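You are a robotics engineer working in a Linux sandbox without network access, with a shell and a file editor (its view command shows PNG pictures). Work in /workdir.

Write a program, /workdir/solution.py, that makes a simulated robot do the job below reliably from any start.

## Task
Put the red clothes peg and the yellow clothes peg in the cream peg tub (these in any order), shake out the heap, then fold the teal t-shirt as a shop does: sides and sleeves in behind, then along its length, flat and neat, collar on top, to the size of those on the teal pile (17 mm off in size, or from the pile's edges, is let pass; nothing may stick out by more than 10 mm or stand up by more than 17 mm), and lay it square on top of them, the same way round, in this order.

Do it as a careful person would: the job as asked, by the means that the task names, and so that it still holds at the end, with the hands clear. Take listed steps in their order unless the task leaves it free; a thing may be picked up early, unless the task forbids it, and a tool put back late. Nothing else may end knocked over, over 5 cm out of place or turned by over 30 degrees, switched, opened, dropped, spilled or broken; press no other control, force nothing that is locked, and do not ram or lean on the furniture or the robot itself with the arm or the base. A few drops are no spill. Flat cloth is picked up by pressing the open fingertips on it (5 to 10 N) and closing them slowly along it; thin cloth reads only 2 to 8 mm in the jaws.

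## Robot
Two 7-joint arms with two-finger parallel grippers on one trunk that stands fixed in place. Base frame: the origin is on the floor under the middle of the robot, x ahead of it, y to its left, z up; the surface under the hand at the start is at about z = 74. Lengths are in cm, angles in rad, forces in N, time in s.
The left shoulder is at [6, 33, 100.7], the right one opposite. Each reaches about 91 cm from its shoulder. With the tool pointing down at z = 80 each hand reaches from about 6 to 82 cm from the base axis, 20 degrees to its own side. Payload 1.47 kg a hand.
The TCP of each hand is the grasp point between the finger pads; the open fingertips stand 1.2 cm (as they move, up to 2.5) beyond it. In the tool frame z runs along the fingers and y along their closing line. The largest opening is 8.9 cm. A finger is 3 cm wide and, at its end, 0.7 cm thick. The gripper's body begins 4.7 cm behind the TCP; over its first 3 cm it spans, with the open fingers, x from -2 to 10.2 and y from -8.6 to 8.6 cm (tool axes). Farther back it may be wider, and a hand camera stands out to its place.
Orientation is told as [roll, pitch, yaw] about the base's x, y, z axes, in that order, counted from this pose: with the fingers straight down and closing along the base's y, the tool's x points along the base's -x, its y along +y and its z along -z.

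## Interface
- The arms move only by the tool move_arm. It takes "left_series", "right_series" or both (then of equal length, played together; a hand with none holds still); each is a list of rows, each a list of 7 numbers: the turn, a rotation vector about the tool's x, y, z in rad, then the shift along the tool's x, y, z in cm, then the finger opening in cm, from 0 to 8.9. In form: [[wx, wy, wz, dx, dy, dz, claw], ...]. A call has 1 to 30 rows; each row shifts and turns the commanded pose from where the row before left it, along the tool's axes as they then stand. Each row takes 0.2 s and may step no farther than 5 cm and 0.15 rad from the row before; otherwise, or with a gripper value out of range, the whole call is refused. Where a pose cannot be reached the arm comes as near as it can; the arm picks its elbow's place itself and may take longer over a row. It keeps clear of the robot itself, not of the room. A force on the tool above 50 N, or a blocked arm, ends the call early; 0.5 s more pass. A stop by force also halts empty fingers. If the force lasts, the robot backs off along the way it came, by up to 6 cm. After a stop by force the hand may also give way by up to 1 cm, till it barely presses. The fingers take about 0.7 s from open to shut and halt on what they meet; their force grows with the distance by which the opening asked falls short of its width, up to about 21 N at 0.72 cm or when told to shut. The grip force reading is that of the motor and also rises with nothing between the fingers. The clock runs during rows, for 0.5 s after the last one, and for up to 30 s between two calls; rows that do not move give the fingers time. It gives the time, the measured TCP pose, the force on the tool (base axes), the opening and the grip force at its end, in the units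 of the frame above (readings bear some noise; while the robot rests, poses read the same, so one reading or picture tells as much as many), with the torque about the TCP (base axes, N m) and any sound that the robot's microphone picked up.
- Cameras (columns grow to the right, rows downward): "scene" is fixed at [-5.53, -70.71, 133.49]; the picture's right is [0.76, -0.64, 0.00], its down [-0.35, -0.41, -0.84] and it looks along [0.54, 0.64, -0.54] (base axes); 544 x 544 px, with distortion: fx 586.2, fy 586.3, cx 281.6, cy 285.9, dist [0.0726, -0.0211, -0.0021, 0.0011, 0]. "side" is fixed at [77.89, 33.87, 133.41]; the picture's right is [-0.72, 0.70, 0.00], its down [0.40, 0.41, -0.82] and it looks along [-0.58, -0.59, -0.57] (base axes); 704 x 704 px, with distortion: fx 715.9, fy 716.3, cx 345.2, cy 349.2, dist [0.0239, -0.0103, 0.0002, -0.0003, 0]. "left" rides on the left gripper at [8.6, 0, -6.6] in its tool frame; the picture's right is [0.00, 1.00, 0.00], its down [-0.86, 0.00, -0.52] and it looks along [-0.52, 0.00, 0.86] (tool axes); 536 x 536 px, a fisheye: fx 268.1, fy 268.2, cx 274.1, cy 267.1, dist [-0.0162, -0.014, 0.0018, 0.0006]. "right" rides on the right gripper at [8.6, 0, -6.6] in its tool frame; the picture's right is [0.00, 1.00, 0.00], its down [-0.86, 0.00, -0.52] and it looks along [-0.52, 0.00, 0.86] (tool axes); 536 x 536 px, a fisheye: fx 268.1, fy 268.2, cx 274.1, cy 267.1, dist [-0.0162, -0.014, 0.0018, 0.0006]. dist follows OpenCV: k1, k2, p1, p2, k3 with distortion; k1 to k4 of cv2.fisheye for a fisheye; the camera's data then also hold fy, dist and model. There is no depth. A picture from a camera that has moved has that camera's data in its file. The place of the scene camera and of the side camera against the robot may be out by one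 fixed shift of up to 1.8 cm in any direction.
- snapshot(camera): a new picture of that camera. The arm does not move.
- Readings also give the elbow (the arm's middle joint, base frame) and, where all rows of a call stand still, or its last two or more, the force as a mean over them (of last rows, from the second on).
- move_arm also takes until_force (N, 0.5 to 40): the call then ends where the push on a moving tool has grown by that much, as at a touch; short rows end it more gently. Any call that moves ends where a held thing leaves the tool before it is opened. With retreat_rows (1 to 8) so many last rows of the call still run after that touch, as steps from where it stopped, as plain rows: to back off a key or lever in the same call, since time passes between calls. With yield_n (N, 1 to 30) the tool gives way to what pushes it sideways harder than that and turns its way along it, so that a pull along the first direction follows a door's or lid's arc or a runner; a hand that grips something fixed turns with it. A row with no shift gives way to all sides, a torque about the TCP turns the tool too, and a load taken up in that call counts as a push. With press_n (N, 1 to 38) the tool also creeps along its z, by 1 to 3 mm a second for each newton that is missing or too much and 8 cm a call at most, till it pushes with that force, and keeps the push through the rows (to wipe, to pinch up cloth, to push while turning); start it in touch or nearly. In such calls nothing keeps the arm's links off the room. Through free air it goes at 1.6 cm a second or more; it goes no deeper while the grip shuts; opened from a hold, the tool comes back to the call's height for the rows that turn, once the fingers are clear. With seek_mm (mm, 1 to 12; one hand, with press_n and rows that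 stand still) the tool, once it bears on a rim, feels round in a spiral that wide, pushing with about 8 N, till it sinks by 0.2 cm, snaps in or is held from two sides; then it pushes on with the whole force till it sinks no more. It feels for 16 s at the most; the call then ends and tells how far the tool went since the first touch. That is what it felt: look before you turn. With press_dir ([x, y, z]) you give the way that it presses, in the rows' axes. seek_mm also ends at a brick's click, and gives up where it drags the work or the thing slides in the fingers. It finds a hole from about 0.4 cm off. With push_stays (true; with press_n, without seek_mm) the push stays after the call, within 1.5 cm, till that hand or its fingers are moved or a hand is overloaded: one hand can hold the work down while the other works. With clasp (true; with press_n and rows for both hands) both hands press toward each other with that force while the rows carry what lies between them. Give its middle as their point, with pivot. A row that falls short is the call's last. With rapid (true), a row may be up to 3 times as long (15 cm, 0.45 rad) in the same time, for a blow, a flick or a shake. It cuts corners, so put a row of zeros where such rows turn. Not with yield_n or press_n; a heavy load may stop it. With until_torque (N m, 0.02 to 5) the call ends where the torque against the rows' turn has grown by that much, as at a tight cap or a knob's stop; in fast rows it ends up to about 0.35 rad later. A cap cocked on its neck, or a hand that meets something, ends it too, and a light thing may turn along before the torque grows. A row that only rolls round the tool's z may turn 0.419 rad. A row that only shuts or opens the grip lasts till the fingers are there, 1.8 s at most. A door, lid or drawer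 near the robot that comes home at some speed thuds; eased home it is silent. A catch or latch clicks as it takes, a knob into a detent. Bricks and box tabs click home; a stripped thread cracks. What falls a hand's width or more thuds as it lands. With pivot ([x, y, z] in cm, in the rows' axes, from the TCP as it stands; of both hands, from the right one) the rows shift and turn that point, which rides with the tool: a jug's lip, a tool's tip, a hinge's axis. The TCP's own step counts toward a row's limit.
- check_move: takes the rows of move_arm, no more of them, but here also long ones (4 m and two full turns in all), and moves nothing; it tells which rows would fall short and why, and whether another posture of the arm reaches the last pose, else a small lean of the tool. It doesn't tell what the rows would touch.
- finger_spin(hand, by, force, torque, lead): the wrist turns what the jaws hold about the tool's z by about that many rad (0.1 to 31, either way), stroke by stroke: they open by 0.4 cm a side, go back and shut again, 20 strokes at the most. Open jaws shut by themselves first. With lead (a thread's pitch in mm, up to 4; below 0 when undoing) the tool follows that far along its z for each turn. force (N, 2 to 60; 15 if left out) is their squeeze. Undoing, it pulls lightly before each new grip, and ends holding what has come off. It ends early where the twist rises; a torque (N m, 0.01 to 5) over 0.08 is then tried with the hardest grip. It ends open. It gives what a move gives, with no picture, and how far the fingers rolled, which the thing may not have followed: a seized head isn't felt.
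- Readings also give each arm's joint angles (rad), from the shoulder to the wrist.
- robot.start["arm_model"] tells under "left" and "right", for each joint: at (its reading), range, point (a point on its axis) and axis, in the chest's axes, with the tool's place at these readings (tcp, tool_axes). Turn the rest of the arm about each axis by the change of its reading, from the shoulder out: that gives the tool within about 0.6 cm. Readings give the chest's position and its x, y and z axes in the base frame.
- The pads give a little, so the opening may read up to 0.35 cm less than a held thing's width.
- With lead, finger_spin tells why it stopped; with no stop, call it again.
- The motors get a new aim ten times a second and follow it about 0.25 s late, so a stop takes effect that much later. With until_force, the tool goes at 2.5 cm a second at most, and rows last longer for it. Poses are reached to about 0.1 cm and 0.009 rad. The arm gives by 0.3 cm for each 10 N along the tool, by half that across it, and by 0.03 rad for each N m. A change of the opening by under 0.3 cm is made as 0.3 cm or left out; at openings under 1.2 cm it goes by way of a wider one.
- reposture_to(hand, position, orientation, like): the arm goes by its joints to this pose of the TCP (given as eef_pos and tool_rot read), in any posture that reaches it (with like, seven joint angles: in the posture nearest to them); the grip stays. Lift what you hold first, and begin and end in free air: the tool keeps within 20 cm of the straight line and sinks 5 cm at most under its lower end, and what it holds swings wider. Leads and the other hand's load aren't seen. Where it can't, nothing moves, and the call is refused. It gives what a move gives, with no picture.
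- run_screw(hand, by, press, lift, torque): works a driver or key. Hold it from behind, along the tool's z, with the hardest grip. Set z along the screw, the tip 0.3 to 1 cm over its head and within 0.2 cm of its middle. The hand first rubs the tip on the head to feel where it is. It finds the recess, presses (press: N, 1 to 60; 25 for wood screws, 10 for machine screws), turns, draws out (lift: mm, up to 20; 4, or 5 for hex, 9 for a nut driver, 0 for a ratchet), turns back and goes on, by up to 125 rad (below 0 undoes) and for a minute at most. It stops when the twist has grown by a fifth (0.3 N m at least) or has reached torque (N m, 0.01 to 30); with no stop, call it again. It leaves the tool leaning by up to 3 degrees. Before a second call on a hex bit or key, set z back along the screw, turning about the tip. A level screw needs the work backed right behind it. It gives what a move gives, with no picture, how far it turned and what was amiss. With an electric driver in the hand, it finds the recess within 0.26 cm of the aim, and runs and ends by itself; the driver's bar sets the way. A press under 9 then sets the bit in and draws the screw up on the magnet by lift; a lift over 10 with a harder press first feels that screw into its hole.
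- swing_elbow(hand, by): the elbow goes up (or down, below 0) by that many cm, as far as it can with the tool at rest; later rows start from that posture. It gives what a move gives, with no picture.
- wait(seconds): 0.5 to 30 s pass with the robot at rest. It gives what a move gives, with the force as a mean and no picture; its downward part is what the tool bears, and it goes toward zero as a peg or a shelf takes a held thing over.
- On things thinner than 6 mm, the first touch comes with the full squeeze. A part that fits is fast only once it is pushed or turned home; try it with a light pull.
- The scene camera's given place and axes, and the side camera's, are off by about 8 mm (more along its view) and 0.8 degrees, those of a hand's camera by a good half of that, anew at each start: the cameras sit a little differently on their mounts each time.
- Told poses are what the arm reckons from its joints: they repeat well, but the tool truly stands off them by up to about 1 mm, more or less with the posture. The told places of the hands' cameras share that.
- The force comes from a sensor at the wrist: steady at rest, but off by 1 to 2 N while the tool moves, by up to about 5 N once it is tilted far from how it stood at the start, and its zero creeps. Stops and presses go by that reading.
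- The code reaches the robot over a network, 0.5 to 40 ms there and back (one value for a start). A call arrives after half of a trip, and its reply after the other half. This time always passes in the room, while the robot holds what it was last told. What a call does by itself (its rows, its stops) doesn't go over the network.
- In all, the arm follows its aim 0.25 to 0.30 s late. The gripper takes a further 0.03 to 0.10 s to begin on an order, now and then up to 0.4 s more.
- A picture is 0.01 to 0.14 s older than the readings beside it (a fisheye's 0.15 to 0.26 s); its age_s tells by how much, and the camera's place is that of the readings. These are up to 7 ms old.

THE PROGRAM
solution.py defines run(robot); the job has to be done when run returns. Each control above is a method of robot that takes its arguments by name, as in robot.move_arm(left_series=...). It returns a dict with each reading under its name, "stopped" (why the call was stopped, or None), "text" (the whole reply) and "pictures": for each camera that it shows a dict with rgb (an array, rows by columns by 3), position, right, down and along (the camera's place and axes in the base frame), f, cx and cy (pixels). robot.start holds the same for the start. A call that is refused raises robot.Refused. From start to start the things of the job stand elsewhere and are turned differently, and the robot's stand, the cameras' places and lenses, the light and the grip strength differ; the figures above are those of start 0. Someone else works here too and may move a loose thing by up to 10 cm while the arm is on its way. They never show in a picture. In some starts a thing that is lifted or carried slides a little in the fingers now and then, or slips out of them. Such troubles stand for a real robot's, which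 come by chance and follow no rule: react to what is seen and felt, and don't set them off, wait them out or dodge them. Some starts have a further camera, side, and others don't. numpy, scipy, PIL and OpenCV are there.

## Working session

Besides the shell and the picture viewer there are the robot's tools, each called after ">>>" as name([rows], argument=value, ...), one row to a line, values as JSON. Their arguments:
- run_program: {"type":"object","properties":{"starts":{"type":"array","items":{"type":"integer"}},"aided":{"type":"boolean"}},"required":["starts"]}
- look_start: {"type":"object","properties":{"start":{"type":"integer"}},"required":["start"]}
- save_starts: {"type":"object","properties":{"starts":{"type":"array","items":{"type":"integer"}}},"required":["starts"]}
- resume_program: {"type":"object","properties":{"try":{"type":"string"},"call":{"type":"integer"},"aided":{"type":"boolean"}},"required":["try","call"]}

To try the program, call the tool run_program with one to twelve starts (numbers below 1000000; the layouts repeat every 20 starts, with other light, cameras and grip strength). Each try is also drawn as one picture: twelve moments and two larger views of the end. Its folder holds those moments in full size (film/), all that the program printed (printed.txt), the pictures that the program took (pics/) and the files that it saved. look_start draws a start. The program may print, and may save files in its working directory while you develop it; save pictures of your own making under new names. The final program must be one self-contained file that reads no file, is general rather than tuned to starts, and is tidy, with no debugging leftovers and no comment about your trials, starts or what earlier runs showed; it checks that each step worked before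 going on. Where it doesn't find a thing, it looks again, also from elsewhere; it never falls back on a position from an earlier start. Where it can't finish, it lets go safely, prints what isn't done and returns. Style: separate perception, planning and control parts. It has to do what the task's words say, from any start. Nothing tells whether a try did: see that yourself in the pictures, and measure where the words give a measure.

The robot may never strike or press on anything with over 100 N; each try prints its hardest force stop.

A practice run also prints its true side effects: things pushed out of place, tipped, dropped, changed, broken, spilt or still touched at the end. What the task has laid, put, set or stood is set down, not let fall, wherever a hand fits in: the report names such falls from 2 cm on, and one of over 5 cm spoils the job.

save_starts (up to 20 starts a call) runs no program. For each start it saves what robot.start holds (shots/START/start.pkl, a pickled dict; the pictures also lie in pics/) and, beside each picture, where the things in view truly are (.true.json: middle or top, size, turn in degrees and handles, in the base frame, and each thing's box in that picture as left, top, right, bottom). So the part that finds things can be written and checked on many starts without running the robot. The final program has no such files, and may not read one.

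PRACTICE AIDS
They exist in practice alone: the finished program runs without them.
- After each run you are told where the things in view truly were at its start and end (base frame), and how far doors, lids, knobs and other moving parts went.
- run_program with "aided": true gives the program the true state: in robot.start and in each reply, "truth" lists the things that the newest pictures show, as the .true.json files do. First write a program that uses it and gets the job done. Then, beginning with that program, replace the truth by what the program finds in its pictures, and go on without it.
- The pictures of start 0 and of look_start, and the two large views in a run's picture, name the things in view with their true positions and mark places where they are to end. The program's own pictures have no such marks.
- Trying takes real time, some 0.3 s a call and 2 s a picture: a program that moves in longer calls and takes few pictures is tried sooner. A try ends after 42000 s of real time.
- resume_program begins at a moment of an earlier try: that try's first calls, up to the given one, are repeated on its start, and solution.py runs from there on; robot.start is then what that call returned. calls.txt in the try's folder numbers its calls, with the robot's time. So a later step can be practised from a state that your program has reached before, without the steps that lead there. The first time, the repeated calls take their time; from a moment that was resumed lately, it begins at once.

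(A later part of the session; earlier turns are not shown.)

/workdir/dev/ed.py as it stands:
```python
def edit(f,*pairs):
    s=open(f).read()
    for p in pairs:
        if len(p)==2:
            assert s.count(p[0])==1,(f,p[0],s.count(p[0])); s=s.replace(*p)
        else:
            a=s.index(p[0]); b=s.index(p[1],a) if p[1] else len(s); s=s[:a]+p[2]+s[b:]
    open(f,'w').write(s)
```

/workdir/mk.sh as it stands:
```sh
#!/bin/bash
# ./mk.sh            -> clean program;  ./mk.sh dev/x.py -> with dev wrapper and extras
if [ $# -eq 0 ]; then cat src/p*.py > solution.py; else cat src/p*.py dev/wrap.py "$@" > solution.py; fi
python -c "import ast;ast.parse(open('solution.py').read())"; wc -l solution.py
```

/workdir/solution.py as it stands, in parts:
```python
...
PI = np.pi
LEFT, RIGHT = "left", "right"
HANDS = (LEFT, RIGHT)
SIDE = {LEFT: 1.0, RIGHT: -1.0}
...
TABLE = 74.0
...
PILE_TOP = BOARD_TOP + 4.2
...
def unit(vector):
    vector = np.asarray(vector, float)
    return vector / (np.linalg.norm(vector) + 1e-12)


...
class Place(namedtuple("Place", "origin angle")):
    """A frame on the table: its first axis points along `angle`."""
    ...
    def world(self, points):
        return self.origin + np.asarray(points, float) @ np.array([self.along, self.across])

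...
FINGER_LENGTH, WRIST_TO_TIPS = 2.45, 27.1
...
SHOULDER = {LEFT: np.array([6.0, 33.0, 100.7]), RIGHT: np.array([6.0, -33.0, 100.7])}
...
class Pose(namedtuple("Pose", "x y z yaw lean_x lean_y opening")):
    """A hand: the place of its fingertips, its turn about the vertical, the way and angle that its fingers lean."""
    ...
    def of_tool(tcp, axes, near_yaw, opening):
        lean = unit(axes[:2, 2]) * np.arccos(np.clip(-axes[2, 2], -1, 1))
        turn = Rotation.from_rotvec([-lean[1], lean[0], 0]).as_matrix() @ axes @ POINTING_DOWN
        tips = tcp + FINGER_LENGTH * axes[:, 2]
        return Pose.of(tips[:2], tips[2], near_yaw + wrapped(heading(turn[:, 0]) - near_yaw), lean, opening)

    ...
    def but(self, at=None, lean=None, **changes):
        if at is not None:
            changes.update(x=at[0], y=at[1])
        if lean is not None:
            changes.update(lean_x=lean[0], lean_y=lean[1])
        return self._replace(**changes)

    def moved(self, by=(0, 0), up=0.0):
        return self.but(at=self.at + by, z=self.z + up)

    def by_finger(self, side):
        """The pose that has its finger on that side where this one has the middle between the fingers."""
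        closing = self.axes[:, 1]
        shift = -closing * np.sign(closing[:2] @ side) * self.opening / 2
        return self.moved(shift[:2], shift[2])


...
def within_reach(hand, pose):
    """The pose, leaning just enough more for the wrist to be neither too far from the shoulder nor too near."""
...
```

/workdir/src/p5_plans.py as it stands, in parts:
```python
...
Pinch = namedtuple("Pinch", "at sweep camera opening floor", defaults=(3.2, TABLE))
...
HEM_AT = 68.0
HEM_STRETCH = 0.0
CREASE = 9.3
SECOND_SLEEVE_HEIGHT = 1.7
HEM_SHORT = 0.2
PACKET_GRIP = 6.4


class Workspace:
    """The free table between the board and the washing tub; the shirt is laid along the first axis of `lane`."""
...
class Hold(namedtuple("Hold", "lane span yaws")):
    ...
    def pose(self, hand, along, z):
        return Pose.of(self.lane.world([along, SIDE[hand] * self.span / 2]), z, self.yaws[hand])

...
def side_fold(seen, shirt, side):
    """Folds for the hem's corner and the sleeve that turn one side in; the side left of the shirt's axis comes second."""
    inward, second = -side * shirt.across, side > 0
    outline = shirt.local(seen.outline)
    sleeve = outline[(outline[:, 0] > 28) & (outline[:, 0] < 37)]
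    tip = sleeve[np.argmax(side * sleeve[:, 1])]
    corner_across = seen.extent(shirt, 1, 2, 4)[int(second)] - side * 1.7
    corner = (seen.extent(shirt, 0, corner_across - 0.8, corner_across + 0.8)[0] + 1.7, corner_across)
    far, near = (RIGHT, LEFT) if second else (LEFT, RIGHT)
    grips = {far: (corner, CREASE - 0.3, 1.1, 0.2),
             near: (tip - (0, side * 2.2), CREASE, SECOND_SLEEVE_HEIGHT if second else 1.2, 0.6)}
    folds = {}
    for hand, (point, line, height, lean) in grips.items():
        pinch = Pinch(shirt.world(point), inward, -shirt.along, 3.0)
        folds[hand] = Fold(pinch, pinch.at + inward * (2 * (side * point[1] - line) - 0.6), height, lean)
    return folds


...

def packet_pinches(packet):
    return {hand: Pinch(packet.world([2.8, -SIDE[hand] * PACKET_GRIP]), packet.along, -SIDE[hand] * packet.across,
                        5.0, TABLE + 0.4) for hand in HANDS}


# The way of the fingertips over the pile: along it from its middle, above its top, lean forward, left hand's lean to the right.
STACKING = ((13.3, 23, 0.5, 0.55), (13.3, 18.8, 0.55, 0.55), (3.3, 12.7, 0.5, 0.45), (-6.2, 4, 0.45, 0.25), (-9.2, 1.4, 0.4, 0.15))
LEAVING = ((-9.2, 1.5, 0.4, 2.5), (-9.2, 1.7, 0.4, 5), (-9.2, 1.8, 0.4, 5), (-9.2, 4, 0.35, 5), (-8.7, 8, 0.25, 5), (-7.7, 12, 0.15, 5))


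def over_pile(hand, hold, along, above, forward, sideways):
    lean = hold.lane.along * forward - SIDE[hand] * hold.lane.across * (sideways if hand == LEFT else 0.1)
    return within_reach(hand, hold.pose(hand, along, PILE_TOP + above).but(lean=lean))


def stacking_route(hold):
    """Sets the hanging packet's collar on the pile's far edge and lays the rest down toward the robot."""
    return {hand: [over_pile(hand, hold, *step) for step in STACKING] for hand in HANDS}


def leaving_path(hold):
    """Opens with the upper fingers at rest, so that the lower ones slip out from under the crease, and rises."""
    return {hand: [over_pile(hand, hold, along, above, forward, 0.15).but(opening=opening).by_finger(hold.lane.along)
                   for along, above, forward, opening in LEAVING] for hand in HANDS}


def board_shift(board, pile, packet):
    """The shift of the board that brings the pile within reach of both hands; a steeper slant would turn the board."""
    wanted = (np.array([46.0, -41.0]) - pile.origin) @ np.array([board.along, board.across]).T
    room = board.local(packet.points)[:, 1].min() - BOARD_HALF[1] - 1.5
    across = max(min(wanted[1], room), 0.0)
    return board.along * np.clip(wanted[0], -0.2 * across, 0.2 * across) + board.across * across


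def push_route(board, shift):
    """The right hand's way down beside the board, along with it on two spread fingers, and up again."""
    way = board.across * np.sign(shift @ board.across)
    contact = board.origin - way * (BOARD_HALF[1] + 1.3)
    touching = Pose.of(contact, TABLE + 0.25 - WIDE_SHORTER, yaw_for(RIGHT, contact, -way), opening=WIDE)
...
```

```bash
cd /workdir && cat > /tmp/ed1.py <<'EOF'
exec(open('dev/ed.py').read())
edit('src/p5_plans.py',
("HEM_STRETCH = 0.0\nCREASE = 9.3\nSECOND_SLEEVE_HEIGHT = 1.7\nHEM_SHORT = 0.2\nPACKET_GRIP = 6.4\n",
 "CREASE = 9.3\nSLEEVE_HEIGHTS = (1.5, 2.3)\nHEM_SHORT = 0.5\nPACKET_GRIP, PACKET_BITE = 6.5, 2.6\nCORNER_SLANT = {LEFT: 0.45, RIGHT: 0.45}\nPILE_IN_REACH = np.array([44.0, -39.0])\n"),
("SECOND_SLEEVE_HEIGHT if second else 1.2, 0.6", "SLEEVE_HEIGHTS[int(second)], 0.6"),
("def packet_pinches(packet):", "def board_shift(", '''def packet_pinches(packet):
    """Pinches that cut across the crease's corners: held so, the packet hangs flat from hands that lean inward."""
    pinches = {}
    for hand in HANDS:
        slanted = Place(packet.world([PACKET_BITE, -SIDE[hand] * PACKET_GRIP]), packet.angle + SIDE[hand] * CORNER_SLANT[hand])
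        pinches[hand] = Pinch(slanted.origin, slanted.along, -SIDE[hand] * slanted.across, 5.6, TABLE + 0.4)
    return pinches


# Ways of the fingertips with the packet: how far along, how high, the packet's swing, the fingers' lean forward.
LIFTING = ((-3, TABLE + 8.5, 0.9, 0), (-10, TABLE + 23, 1.4, 0), (-10, TABLE + 29, PI / 2, 0))
STACKING = ((13.6, PILE_TOP + 23, PI / 2, 0.5), (13.6, PILE_TOP + 18.8, PI / 2, 0.55), (3.4, PILE_TOP + 12.7, 2.0, 0.5),
            (-6.3, PILE_TOP + 4, 2.6, 0.45), (-9.3, PILE_TOP + 1.4, 3.0, 0.4))
LEAVING = ((0, 0.1, 2.5), (0, 0.3, 5), (0, 0.4, 5), (0, 2.6, 5), (0.5, 6.6, 5), (1.5, 10.6, 5))


def packet_pose(hand, lane, span, along, z, swing, forward):
    """A hand on a corner of the packet, which runs off at the angle `swing`: 0 is toward the robot, pi / 2 down."""
    ahead, out, down = np.r_[lane.along, 0], np.r_[SIDE[hand] * lane.across, 0], np.array([0, 0, -1.0])
    crimp = np.cos(CORNER_SLANT[hand]) * out + np.sin(CORNER_SLANT[hand]) * (np.sin(swing) * down - np.cos(swing) * ahead)
    fingers = np.sin(forward) * ahead + np.cos(forward) * down
    fingers = unit(fingers - (fingers @ crimp) * crimp)
    at = lane.world([along, SIDE[hand] * span / 2])
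    axes = np.column_stack([crimp, np.cross(fingers, crimp), fingers])
    return Pose.of_tool(np.r_[at, z] - FINGER_LENGTH * fingers, axes, PI + SIDE[hand] * PI / 2, 0.0)


def packet_route(lane, span, steps):
    return {hand: [packet_pose(hand, lane, span, *step) for step in steps] for hand in HANDS}


def leaving_path(starts, lane):
    """Opens with the upper fingers at rest, so that the lower ones slip out from under the crease, and rises."""
    return {hand: [starts[hand].moved(along * lane.along, up).but(opening=opening).by_finger(lane.along)
                   for along, up, opening in LEAVING] for hand in HANDS}


'''),
("(np.array([46.0, -41.0]) - pile.origin)", "(PILE_IN_REACH - pile.origin)"),
)
EOF
python /tmp/ed1.py && ./mk.sh && cat > /tmp/r.py <<'EOF'
exec(open('/workdir/solution.py').read())
np.set_printoptions(precision=2,suppress=True)
def stretch(hand,pose):
    f=pose.axes[:,2]; w=np.array(pose[:3])-WRIST_TO_TIPS*f-SHOULDER[hand]
    return round(np.hypot(w@f,np.linalg.norm(np.cross(w,f))-7.6),1), round(np.linalg.norm(w),1)
for o,a in [((44,-39),0),((44,-39),.25),((44,-39),-.25),((46,-42),0),((48,-39),0),((41,-39),0)]:
    R=packet_route(Place(np.array(o,float),a),13,STACKING)
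    print(o,a)
    for h in HANDS: print('  ',h,[stretch(h,p) for p in R[h]], [round(float(np.linalg.norm(within_reach(h,p).lean-p.lean)),2) for p in R[h]])
R=packet_route(Place(np.array([44,-39.]),0),13,STACKING)
for h in HANDS:
    for p in R[h]: print(h,np.array(p))
R=packet_route(Place(np.array([43,-2.]),0),13,((0,75,0,0),)+LIFTING)
for h in HANDS:
    for p in R[h]: print(h,np.array(p),stretch(h,p))
print(packet_pinches(Place(np.array([46,-2.]),PI)))
EOF
python /tmp/r.py; grep -h "find_pile\|find_board" runs/017_start1{00,02,13,18,04}/log.txt | cut -c1-150 | head -60
```

```text
1292 solution.py
(44, -39) 0
   left [(np.float64(63.4), np.float64(70.5)), (np.float64(61.9), np.float64(68.8)), (np.float64(55.7), np.float64(62.4)), (np.float64(53.8), np.float64(60.8)), (np.float64(56.1), np.float64(63.5))] [0.0, 0.0, 0.0, 0.0, 0.0]
   right [(np.float64(41.6), np.float64(49.1)), (np.float64(38.4), np.float64(46.0)), (np.float64(32.5), np.float64(40.0)), (np.float64(25.0), np.float64(32.4)), (np.float64(20.3), np.float64(27.8))] [0.0, 0.0, 0.0, 0.0, 0.0]
(44, -39) 0.25
   left [(np.float64(61.6), np.float64(68.9)), (np.float64(60.3), np.float64(67.5)), (np.float64(55.9), np.float64(63.0)), (np.float64(56.3), np.float64(63.5)), (np.float64(59.7), np.float64(67.2))] [0.0, 0.0, 0.0, 0.0, 0.0]
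   right [(np.float64(44.7), np.float64(52.1)), (np.float64(41.7), np.float64(49.2)), (np.float64(37.3), np.float64(44.5)), (np.float64(30.5), np.float64(37.8)), (np.float64(25.5), np.float64(33.0))] [0.0, 0.0, 0.0, 0.0, 0.0]
(44, -39) -0.25
   left [(np.float64(66.1), np.float64(73.1)), (np.float64(64.4), np.float64(71.1)), (np.float64(56.9), np.float64(63.5)), (np.float64(52.8), np.float64(59.8)), (np.float64(53.8), np.float64(61.1))] [0.15, 0.05, 0.0, 0.0, 0.0]
   right [(np.float64(38.2), np.float64(45.7)), (np.float64(34.9), np.float64(42.4)), (np.float64(27.7), np.float64(35.3)), (np.float64(19.6), np.float64(27.1)), (np.float64(15.5), np.float64(23.1))] [0.0, 0.0, 0.0, 0.0, 0.0]
(46, -42) 0
   left [(np.float64(66.9), np.float64(73.9)), (np.float64(65.4), np.float64(72.3)), (np.float64(59.2), np.float64(66.0)), (np.float64(57.3), np.float64(64.3)), (np.float64(59.6), np.float64(67.0))] [0.2, 0.15, 0.0, 0.0, 0.0]
   right [(np.float64(44.5), np.float64(52.0)), (np.float64(41.5), np.float64(49.1)), (np.float64(35.8), np.float64(43.3)), (np.float64(28.4), np.float64(35.9)), (np.float64(23.7), np.float64(31.3))] [0.0, 0.0, 0.0, 0.0, 0.0]
(48, -39) 0
   left [(np.float64(65.6), np.float64(72.7)), (np.float64(64.1), np.float64(71.0)), (np.float64(57.7), np.float64(64.4)), (np.float64(55.4), np.float64(62.4)), (np.float64(57.6), np.float64(64.9))] [0.15, 0.05, 0.0, 0.0, 0.0]
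   right [(np.float64(44.6), np.float64(52.2)), (np.float64(41.6), np.float64(49.2)), (np.float64(35.5), np.float64(43.0)), (np.float64(27.9), np.float64(35.4)), (np.float64(23.3), np.float64(30.9))] [0.0, 0.0, 0.0, 0.0, 0.0]
(41, -39) 0
   left [(np.float64(61.8), np.float64(69.0)), (np.float64(60.3), np.float64(67.2)), (np.float64(54.3), np.float64(61.1)), (np.float64(52.7), np.float64(59.7)), (np.float64(55.2), np.float64(62.6))] [0.0, 0.0, 0.0, 0.0, 0.0]
   right [(np.float64(39.4), np.float64(46.8)), (np.float64(36.1), np.float64(43.6)), (np.float64(30.5), np.float64(37.8)), (np.float64(23.0), np.float64(30.4)), (np.float64(18.2), np.float64(25.7))] [0.0, 0.0, 0.0, 0.0, 0.0]
left [ 57.6  -32.5  102.     4.84   0.56  -0.4    0.  ]
left [ 57.6  -32.5   97.8    4.85   0.62  -0.39   0.  ]
left [ 47.4  -32.5   91.7    4.63   0.48  -0.47   0.  ]
left [ 37.7  -32.5   83.     4.37   0.33  -0.37   0.  ]
left [ 34.7  -32.5   80.4    4.28   0.31  -0.21   0.  ]
right [ 57.6  -45.5  102.     1.44   0.56   0.4    0.  ]
right [ 57.6  -45.5   97.8    1.43   0.62   0.39   0.  ]
right [ 47.4  -45.5   91.7    1.65   0.48   0.47   0.  ]
right [ 37.7  -45.5   83.     1.91   0.33   0.37   0.  ]
right [ 34.7  -45.5   80.4    2.01   0.31   0.21   0.  ]
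left [43.    4.5  75.    5.16  0.    0.    0.  ] (np.float64(39.1), np.float64(46.7))
left [40.    4.5  82.5   5.    0.1  -0.33  0.  ] (np.float64(30.1), np.float64(37.7))
left [33.    4.5  97.    4.79  0.04 -0.44  0.  ] (np.float64(30.2), np.float64(37.4))
left [ 33.     4.5  103.     4.71   0.    -0.45   0.  ] (np.float64(34.7), np.float64(41.5))
right [43.   -8.5  75.    1.12  0.    0.    0.  ] (np.float64(36.8), np.float64(44.4))
right [40.   -8.5  82.5   1.28  0.1   0.33  0.  ] (np.float64(28.2), np.float64(35.8))
right [33.   -8.5  97.    1.49  0.04  0.44  0.  ] (np.float64(28.7), np.float64(35.7))
right [ 33.    -8.5  103.     1.57   0.     0.45   0.  ] (np.float64(33.5), np.float64(40.0))
{'left': Pinch(at=array([43.4,  4.5]), sweep=array([-0.9 , -0.43]), camera=array([-0.43,  0.9 ]), opening=5.6, floor=74.4), 'right': Pinch(at=array([43.4, -8.5]), sweep=array([-0.9 ,  0.43]), camera=array([-0.43, -0.9 ]), opening=5.6, floor=74.4)}
   > find_board Place(origin=array([ 43.55, -45.97]), angle=np.float64(-0.0027810126442814123))
   > find_board Place(origin=array([ 43.61, -46.1 ]), angle=np.float64(-0.006306098804272373))
   > find_pile Pile(place=Place(origin=array([ 42.95, -52.53]), angle=0.0), length=np.float64(22.199996948242188), width=np.float64(18.449996948242188
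   > find_board Place(origin=array([ 45.77, -34.28]), angle=np.float64(-0.0058474184880525585))
   > find_pile Pile(place=Place(origin=array([ 45.12, -40.75]), angle=0.0), length=np.float64(22.050003051757812), width=np.float64(18.29999542236328)
   > find_board Place(origin=array([ 45.95, -34.3 ]), angle=np.float64(-0.008466043800048447))
   > find_pile Pile(place=Place(origin=array([ 44.83, -40.77]), angle=0.029841899734540045), length=np.float64(22.662296501266972), width=np.float64(1
   > find_board Place(origin=array([ 43.64, -46.26]), angle=np.float64(-0.0074217561208604794))
   > find_board Place(origin=array([ 43.65, -46.15]), angle=np.float64(-0.004422202494579955))
   > find_pile Pile(place=Place(origin=array([ 42.57, -52.55]), angle=0.029841902238840808), length=np.float64(22.671244044472616), width=np.float64(1
   > find_board Place(origin=array([ 40.8 , -50.19]), angle=np.float64(0.005963270979727599))
   > find_board Place(origin=array([ 40.82, -50.05]), angle=np.float64(0.008910755314934684))
   > find_pile Pile(place=Place(origin=array([ 40.32, -56.5 ]), angle=0.0), length=np.float64(22.05000114440918), width=np.float64(18.300003051757812)
   > find_board Place(origin=array([ 43.54, -34.26]), angle=np.float64(0.005523567125616028))
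   > find_pile Pile(place=Place(origin=array([ 43.05, -40.67]), angle=0.01612740305925012), length=np.float64(21.858448633644883), width=np.float64(18
   > find_board Place(origin=array([ 43.79, -34.19]), angle=np.float64(0.012591856108386191))
   > find_pile Pile(place=Place(origin=array([ 43.75, -41.78]), angle=0.04995764969231246), length=np.float64(22.981285831275144), width=np.float64(20
   > find_board Place(origin=array([ 40.81, -50.16]), angle=np.float64(0.01414754392521261))
   > find_board Place(origin=array([ 40.97, -50.25]), angle=np.float64(0.01781745003607245))
   > find_pile Pile(place=Place(origin=array([ 41.08, -57.55]), angle=0.0), length=np.float64(22.949996948242188), width=np.float64(20.699996948242188
   > find_board Place(origin=array([ 40.19, -53.08]), angle=np.float64(-0.10860741806275787))
   > find_board Place(origin=array([ 40.24, -53.19]), angle=np.float64(-0.10929907847232669))
   > find_pile Pile(place=Place(origin=array([ 38.95, -59.64]), angle=-0.09065997951041711), length=np.float64(22.44833864568232), width=np.float64(18
   > find_board Place(origin=array([ 46.05, -34.31]), angle=np.float64(-0.11773264724207202))
   > find_pile Pile(place=Place(origin=array([ 44.66, -40.48]), angle=-0.10134649742878131), length=np.float64(22.040561038067914), width=np.float64(1
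   > find_board Place(origin=array([ 45.96, -34.16]), angle=np.float64(-0.10926043706792657))
   > find_pile Pile(place=Place(origin=array([ 44.23, -41.14]), angle=-0.14530948253565978), length=np.float64(22.313551409776956), width=np.float64(2
   > find_board Place(origin=array([ 40.29, -53.23]), angle=np.float64(-0.1129874090203071))
   > find_board Place(origin=array([ 40.5 , -53.12]), angle=np.float64(-0.1072841747546456))
   > find_pile Pile(place=Place(origin=array([ 38.67, -60.19]), angle=-0.1453096148817822), length=np.float64(22.331656462697246), width=np.float64(21
   > find_board Place(origin=array([ 46.17, -57.82]), angle=np.float64(0.033380124433743774))
   > find_board Place(origin=array([ 46.21, -57.59]), angle=np.float64(0.03956540888233703))
   > find_pile Pile(place=Place(origin=array([ 46.02, -64.12]), angle=0.05708142249727176), length=np.float64(22.09966870343602), width=np.float64(18.
   > find_board Place(origin=array([ 46.3 , -36.32]), angle=np.float64(0.03453545650200074))
   > find_pile Pile(place=Place(origin=array([ 45.97, -42.57]), angle=0.03388515253822285), length=np.float64(21.85947982308148), width=np.float64(18.
   > find_board Place(origin=array([ 46.24, -36.17]), angle=np.float64(0.037179945027356255))
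   > find_pile Pile(place=Place(origin=array([ 45.2 , -42.62]), angle=0.0), length=np.float64(22.79999542236328), width=np.float64(19.649993896484375)
   > find_board Place(origin=array([ 46.18, -57.72]), angle=np.float64(0.03647616202562416))
   > find_board Place(origin=array([ 46.27, -57.95]), angle=np.float64(0.03556441318634487))
   > find_pile Pile(place=Place(origin=array([ 45.2 , -64.45]), angle=0.0), length=np.float64(22.79999542236328), width=np.float64(19.499996185302734)
   > find_board Place(origin=array([ 42.12, -48.47]), angle=np.float64(-0.04761211573461908))
   > find_board Place(origin=array([ 42.18, -48.47]), angle=np.float64(-0.04720585737571689))
   > find_pile Pile(place=Place(origin=array([ 41.36, -54.97]), angle=-0.02777091091296219), length=np.float64(22.39552965036753), width=np.float64(18
   > find_board Place(origin=array([ 45.75, -34.18]), angle=np.float64(-0.051905683603445496))
   > find_pile Pile(place=Place(origin=array([ 44.81, -40.55]), angle=-0.02940349068258387), length=np.float64(22.155130176860627), width=np.float64(1
   > find_board Place(origin=array([ 45.73, -34.09]), angle=np.float64(-0.051417552839265745))
   > find_pile Pile(place=Place(origin=array([ 44.75, -41.28]), angle=0.0), length=np.float64(23.099998474121094), width=np.float64(21.449996948242188
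   > find_board Place(origin=array([ 42.17, -48.61]), angle=np.float64(-0.051031253450327656))
   > find_board Place(origin=array([ 42.21, -48.75]), angle=np.float64(-0.053092861575761804))
   > find_pile Pile(place=Place(origin=array([ 41.22, -55.75]), angle=0.0), length=np.float64(22.94999885559082), width=np.float64(21.600006103515625)
```

```bash
cd /workdir && python dev/fin.py 017 100 102 103 104 106 107 109 110 112 113 118 119; for s in 100 102 103 104 106 107 109 110 112 113 118 119; do grep -h "packet_frame" runs/017_start$s/log.txt | sed 's/array//g; s/Place(origin=//' | cut -c18-170; done
```

```text
100 corners [[-10.7, 8.8], [-10.8, -8.4], [9.6, -8.3], [10.1, 9.6]] top 82.6 neck [9.7 0.3] hem [[10.6, 6.7], [7.9, -3.0]]
102 corners [[-9.8, 8.5], [-10.7, -8.2], [10.6, -8.4], [10.1, 9.3]] top 82.6 neck [10.8  0.2] hem [[11.2, 7.4], [7.7, -10.1]]
103 corners [[-11.5, -8.8], [7.4, -11.7], [8.4, 9.4], [-10.5, 9.7]] top 82.6 neck [ 9.8 -1.4] hem [[9.0, 5.3], [8.7, -7.7]]
104 corners [[-10.3, 9.5], [-10.4, -8.5], [7.7, -11.4], [9.1, 9.9]] top 82.3 neck [10.5  0.1] hem [[9.6, 9.3], [8.8, -9.5]]
106 corners [[-10.6, -8.6], [9.9, -8.3], [9.0, 10.1], [-10.9, 8.6]] top 82.1 neck [10.2  0.4] hem [[9.3, 6.7], [8.8, -3.3]]
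107 corners [[-10.6, 9.8], [-11.0, -8.2], [9.9, -8.4], [8.3, 10.1]] top 82.3 neck [10.3 -0.7] hem [[8.9, 9.2], [8.1, -4.5]]
109 corners [[-10.0, 9.2], [-10.6, -8.4], [8.9, -10.7], [9.6, 9.7]] top 82.3 neck [10.8 -1. ] hem [[8.8, 7.0], [7.8, -7.7]]
110 corners [[-10.0, 9.9], [-11.5, -8.4], [8.9, -8.8], [8.4, 9.3]] top 82.4 neck [ 9.8 -0.2] hem [[7.1, 3.6], [8.5, -6.0]]
112 corners [[-10.1, 10.2], [-10.8, -7.6], [8.7, -10.0], [7.7, 12.0]] top 82.5 neck [10.3 -0.2] hem [[8.6, 10.1], [8.2, -7.1]]
113 corners [[-11.1, -8.9], [9.0, -10.1], [10.0, 9.5], [-10.5, 9.4]] top 82.5 neck [ 9.1 -2.1] hem [[10.0, 9.5], [10.1, -7.4]]
118 corners [[-10.9, 9.1], [-12.3, -8.1], [7.8, -9.7], [8.4, 9.3]] top 82.3 neck [ 8.7 -1.2] hem [[9.2, 7.7], [8.1, -6.4]]
119 corners [[-10.0, 9.9], [-12.7, -8.0], [8.4, -8.6], [8.7, 8.5]] top 82.9 neck [ 8.7 -1. ] hem [[9.0, 3.6], [6.8, -3.7]]
 (([44.97, -2.37]), angle=-3.1208907887068604), 'len', ([-0.08, 21.1 ]), ([ 0.3 , 22.22]), 'w', ([-8.77,  8.83]), ([-8.82,  8.89]))
 (([46.17, -4.52]), angle=3.044333088063884), 'len', ([ 0.06, 21.15]), ([ 0.45, 22.17]), 'w', ([-8.97,  8.93]), ([-9.23,  9.18]))
 (([45.73, -2.32]), angle=2.9984232751642117), 'len', ([-0.17, 21.02]), ([ 0.4 , 21.82]), 'w', ([-9.45, 10.24]), ([-10.37,  11.08]))
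 (([46.01, -1.31]), angle=3.1100841244231905), 'len', ([ 0.08, 21.11]), ([-0.01, 21.72]), 'w', ([-9.31,  9.33]), ([-9.13,  9.19]))
 (([44.86, -2.2 ]), angle=-3.11130119345851), 'len', ([-0.14, 21.02]), ([ 0.29, 21.33]), 'w', ([-9.29,  9.24]), ([-9.58,  9.49]))
 (([44.87, -1.86]), angle=-3.1352976911604142), 'len', ([-0.1 , 20.61]), ([ 0.14, 20.69]), 'w', ([-9.24,  9.22]), ([-9.01,  9.15]))
 (([46.03, -1.77]), angle=3.101696007521509), 'len', ([-0.1 , 20.93]), ([ 0.48, 21.66]), 'w', ([-9.01,  9.21]), ([-9.38,  9.52]))
 (([46.24, -2.64]), angle=-3.1160594032007345), 'len', ([ 0.01, 21.03]), ([ 0.35, 21.69]), 'w', ([-9.08,  9.32]), ([-9.16,  9.43]))
 (([45.69, -2.55]), angle=-3.1027402382624025), 'len', ([ 0.11, 20.84]), ([ 0.05, 21.81]), 'w', ([-9.23,  8.96]), ([-9.38,  9.22]))
 (([45.2 , -5.13]), angle=2.8873833469528156), 'len', ([-0.29, 20.34]), ([ 0.51, 21.46]), 'w', ([-9.14, 10.03]), ([-9.71, 10.63]))
 (([46.41, -8.98]), angle=3.0020669140491725), 'len', ([ 0.07, 21.75]), ([ 0.11, 21.73]), 'w', ([-9.19,  9.14]), ([-9.13,  9.12]))
 (([45.13, -2.21]), angle=-3.126739330747565), 'len', ([-0.1 , 20.32]), ([ 0.2 , 21.35]), 'w', ([-9.05,  9.15]), ([-9.03,  9.13]))
```

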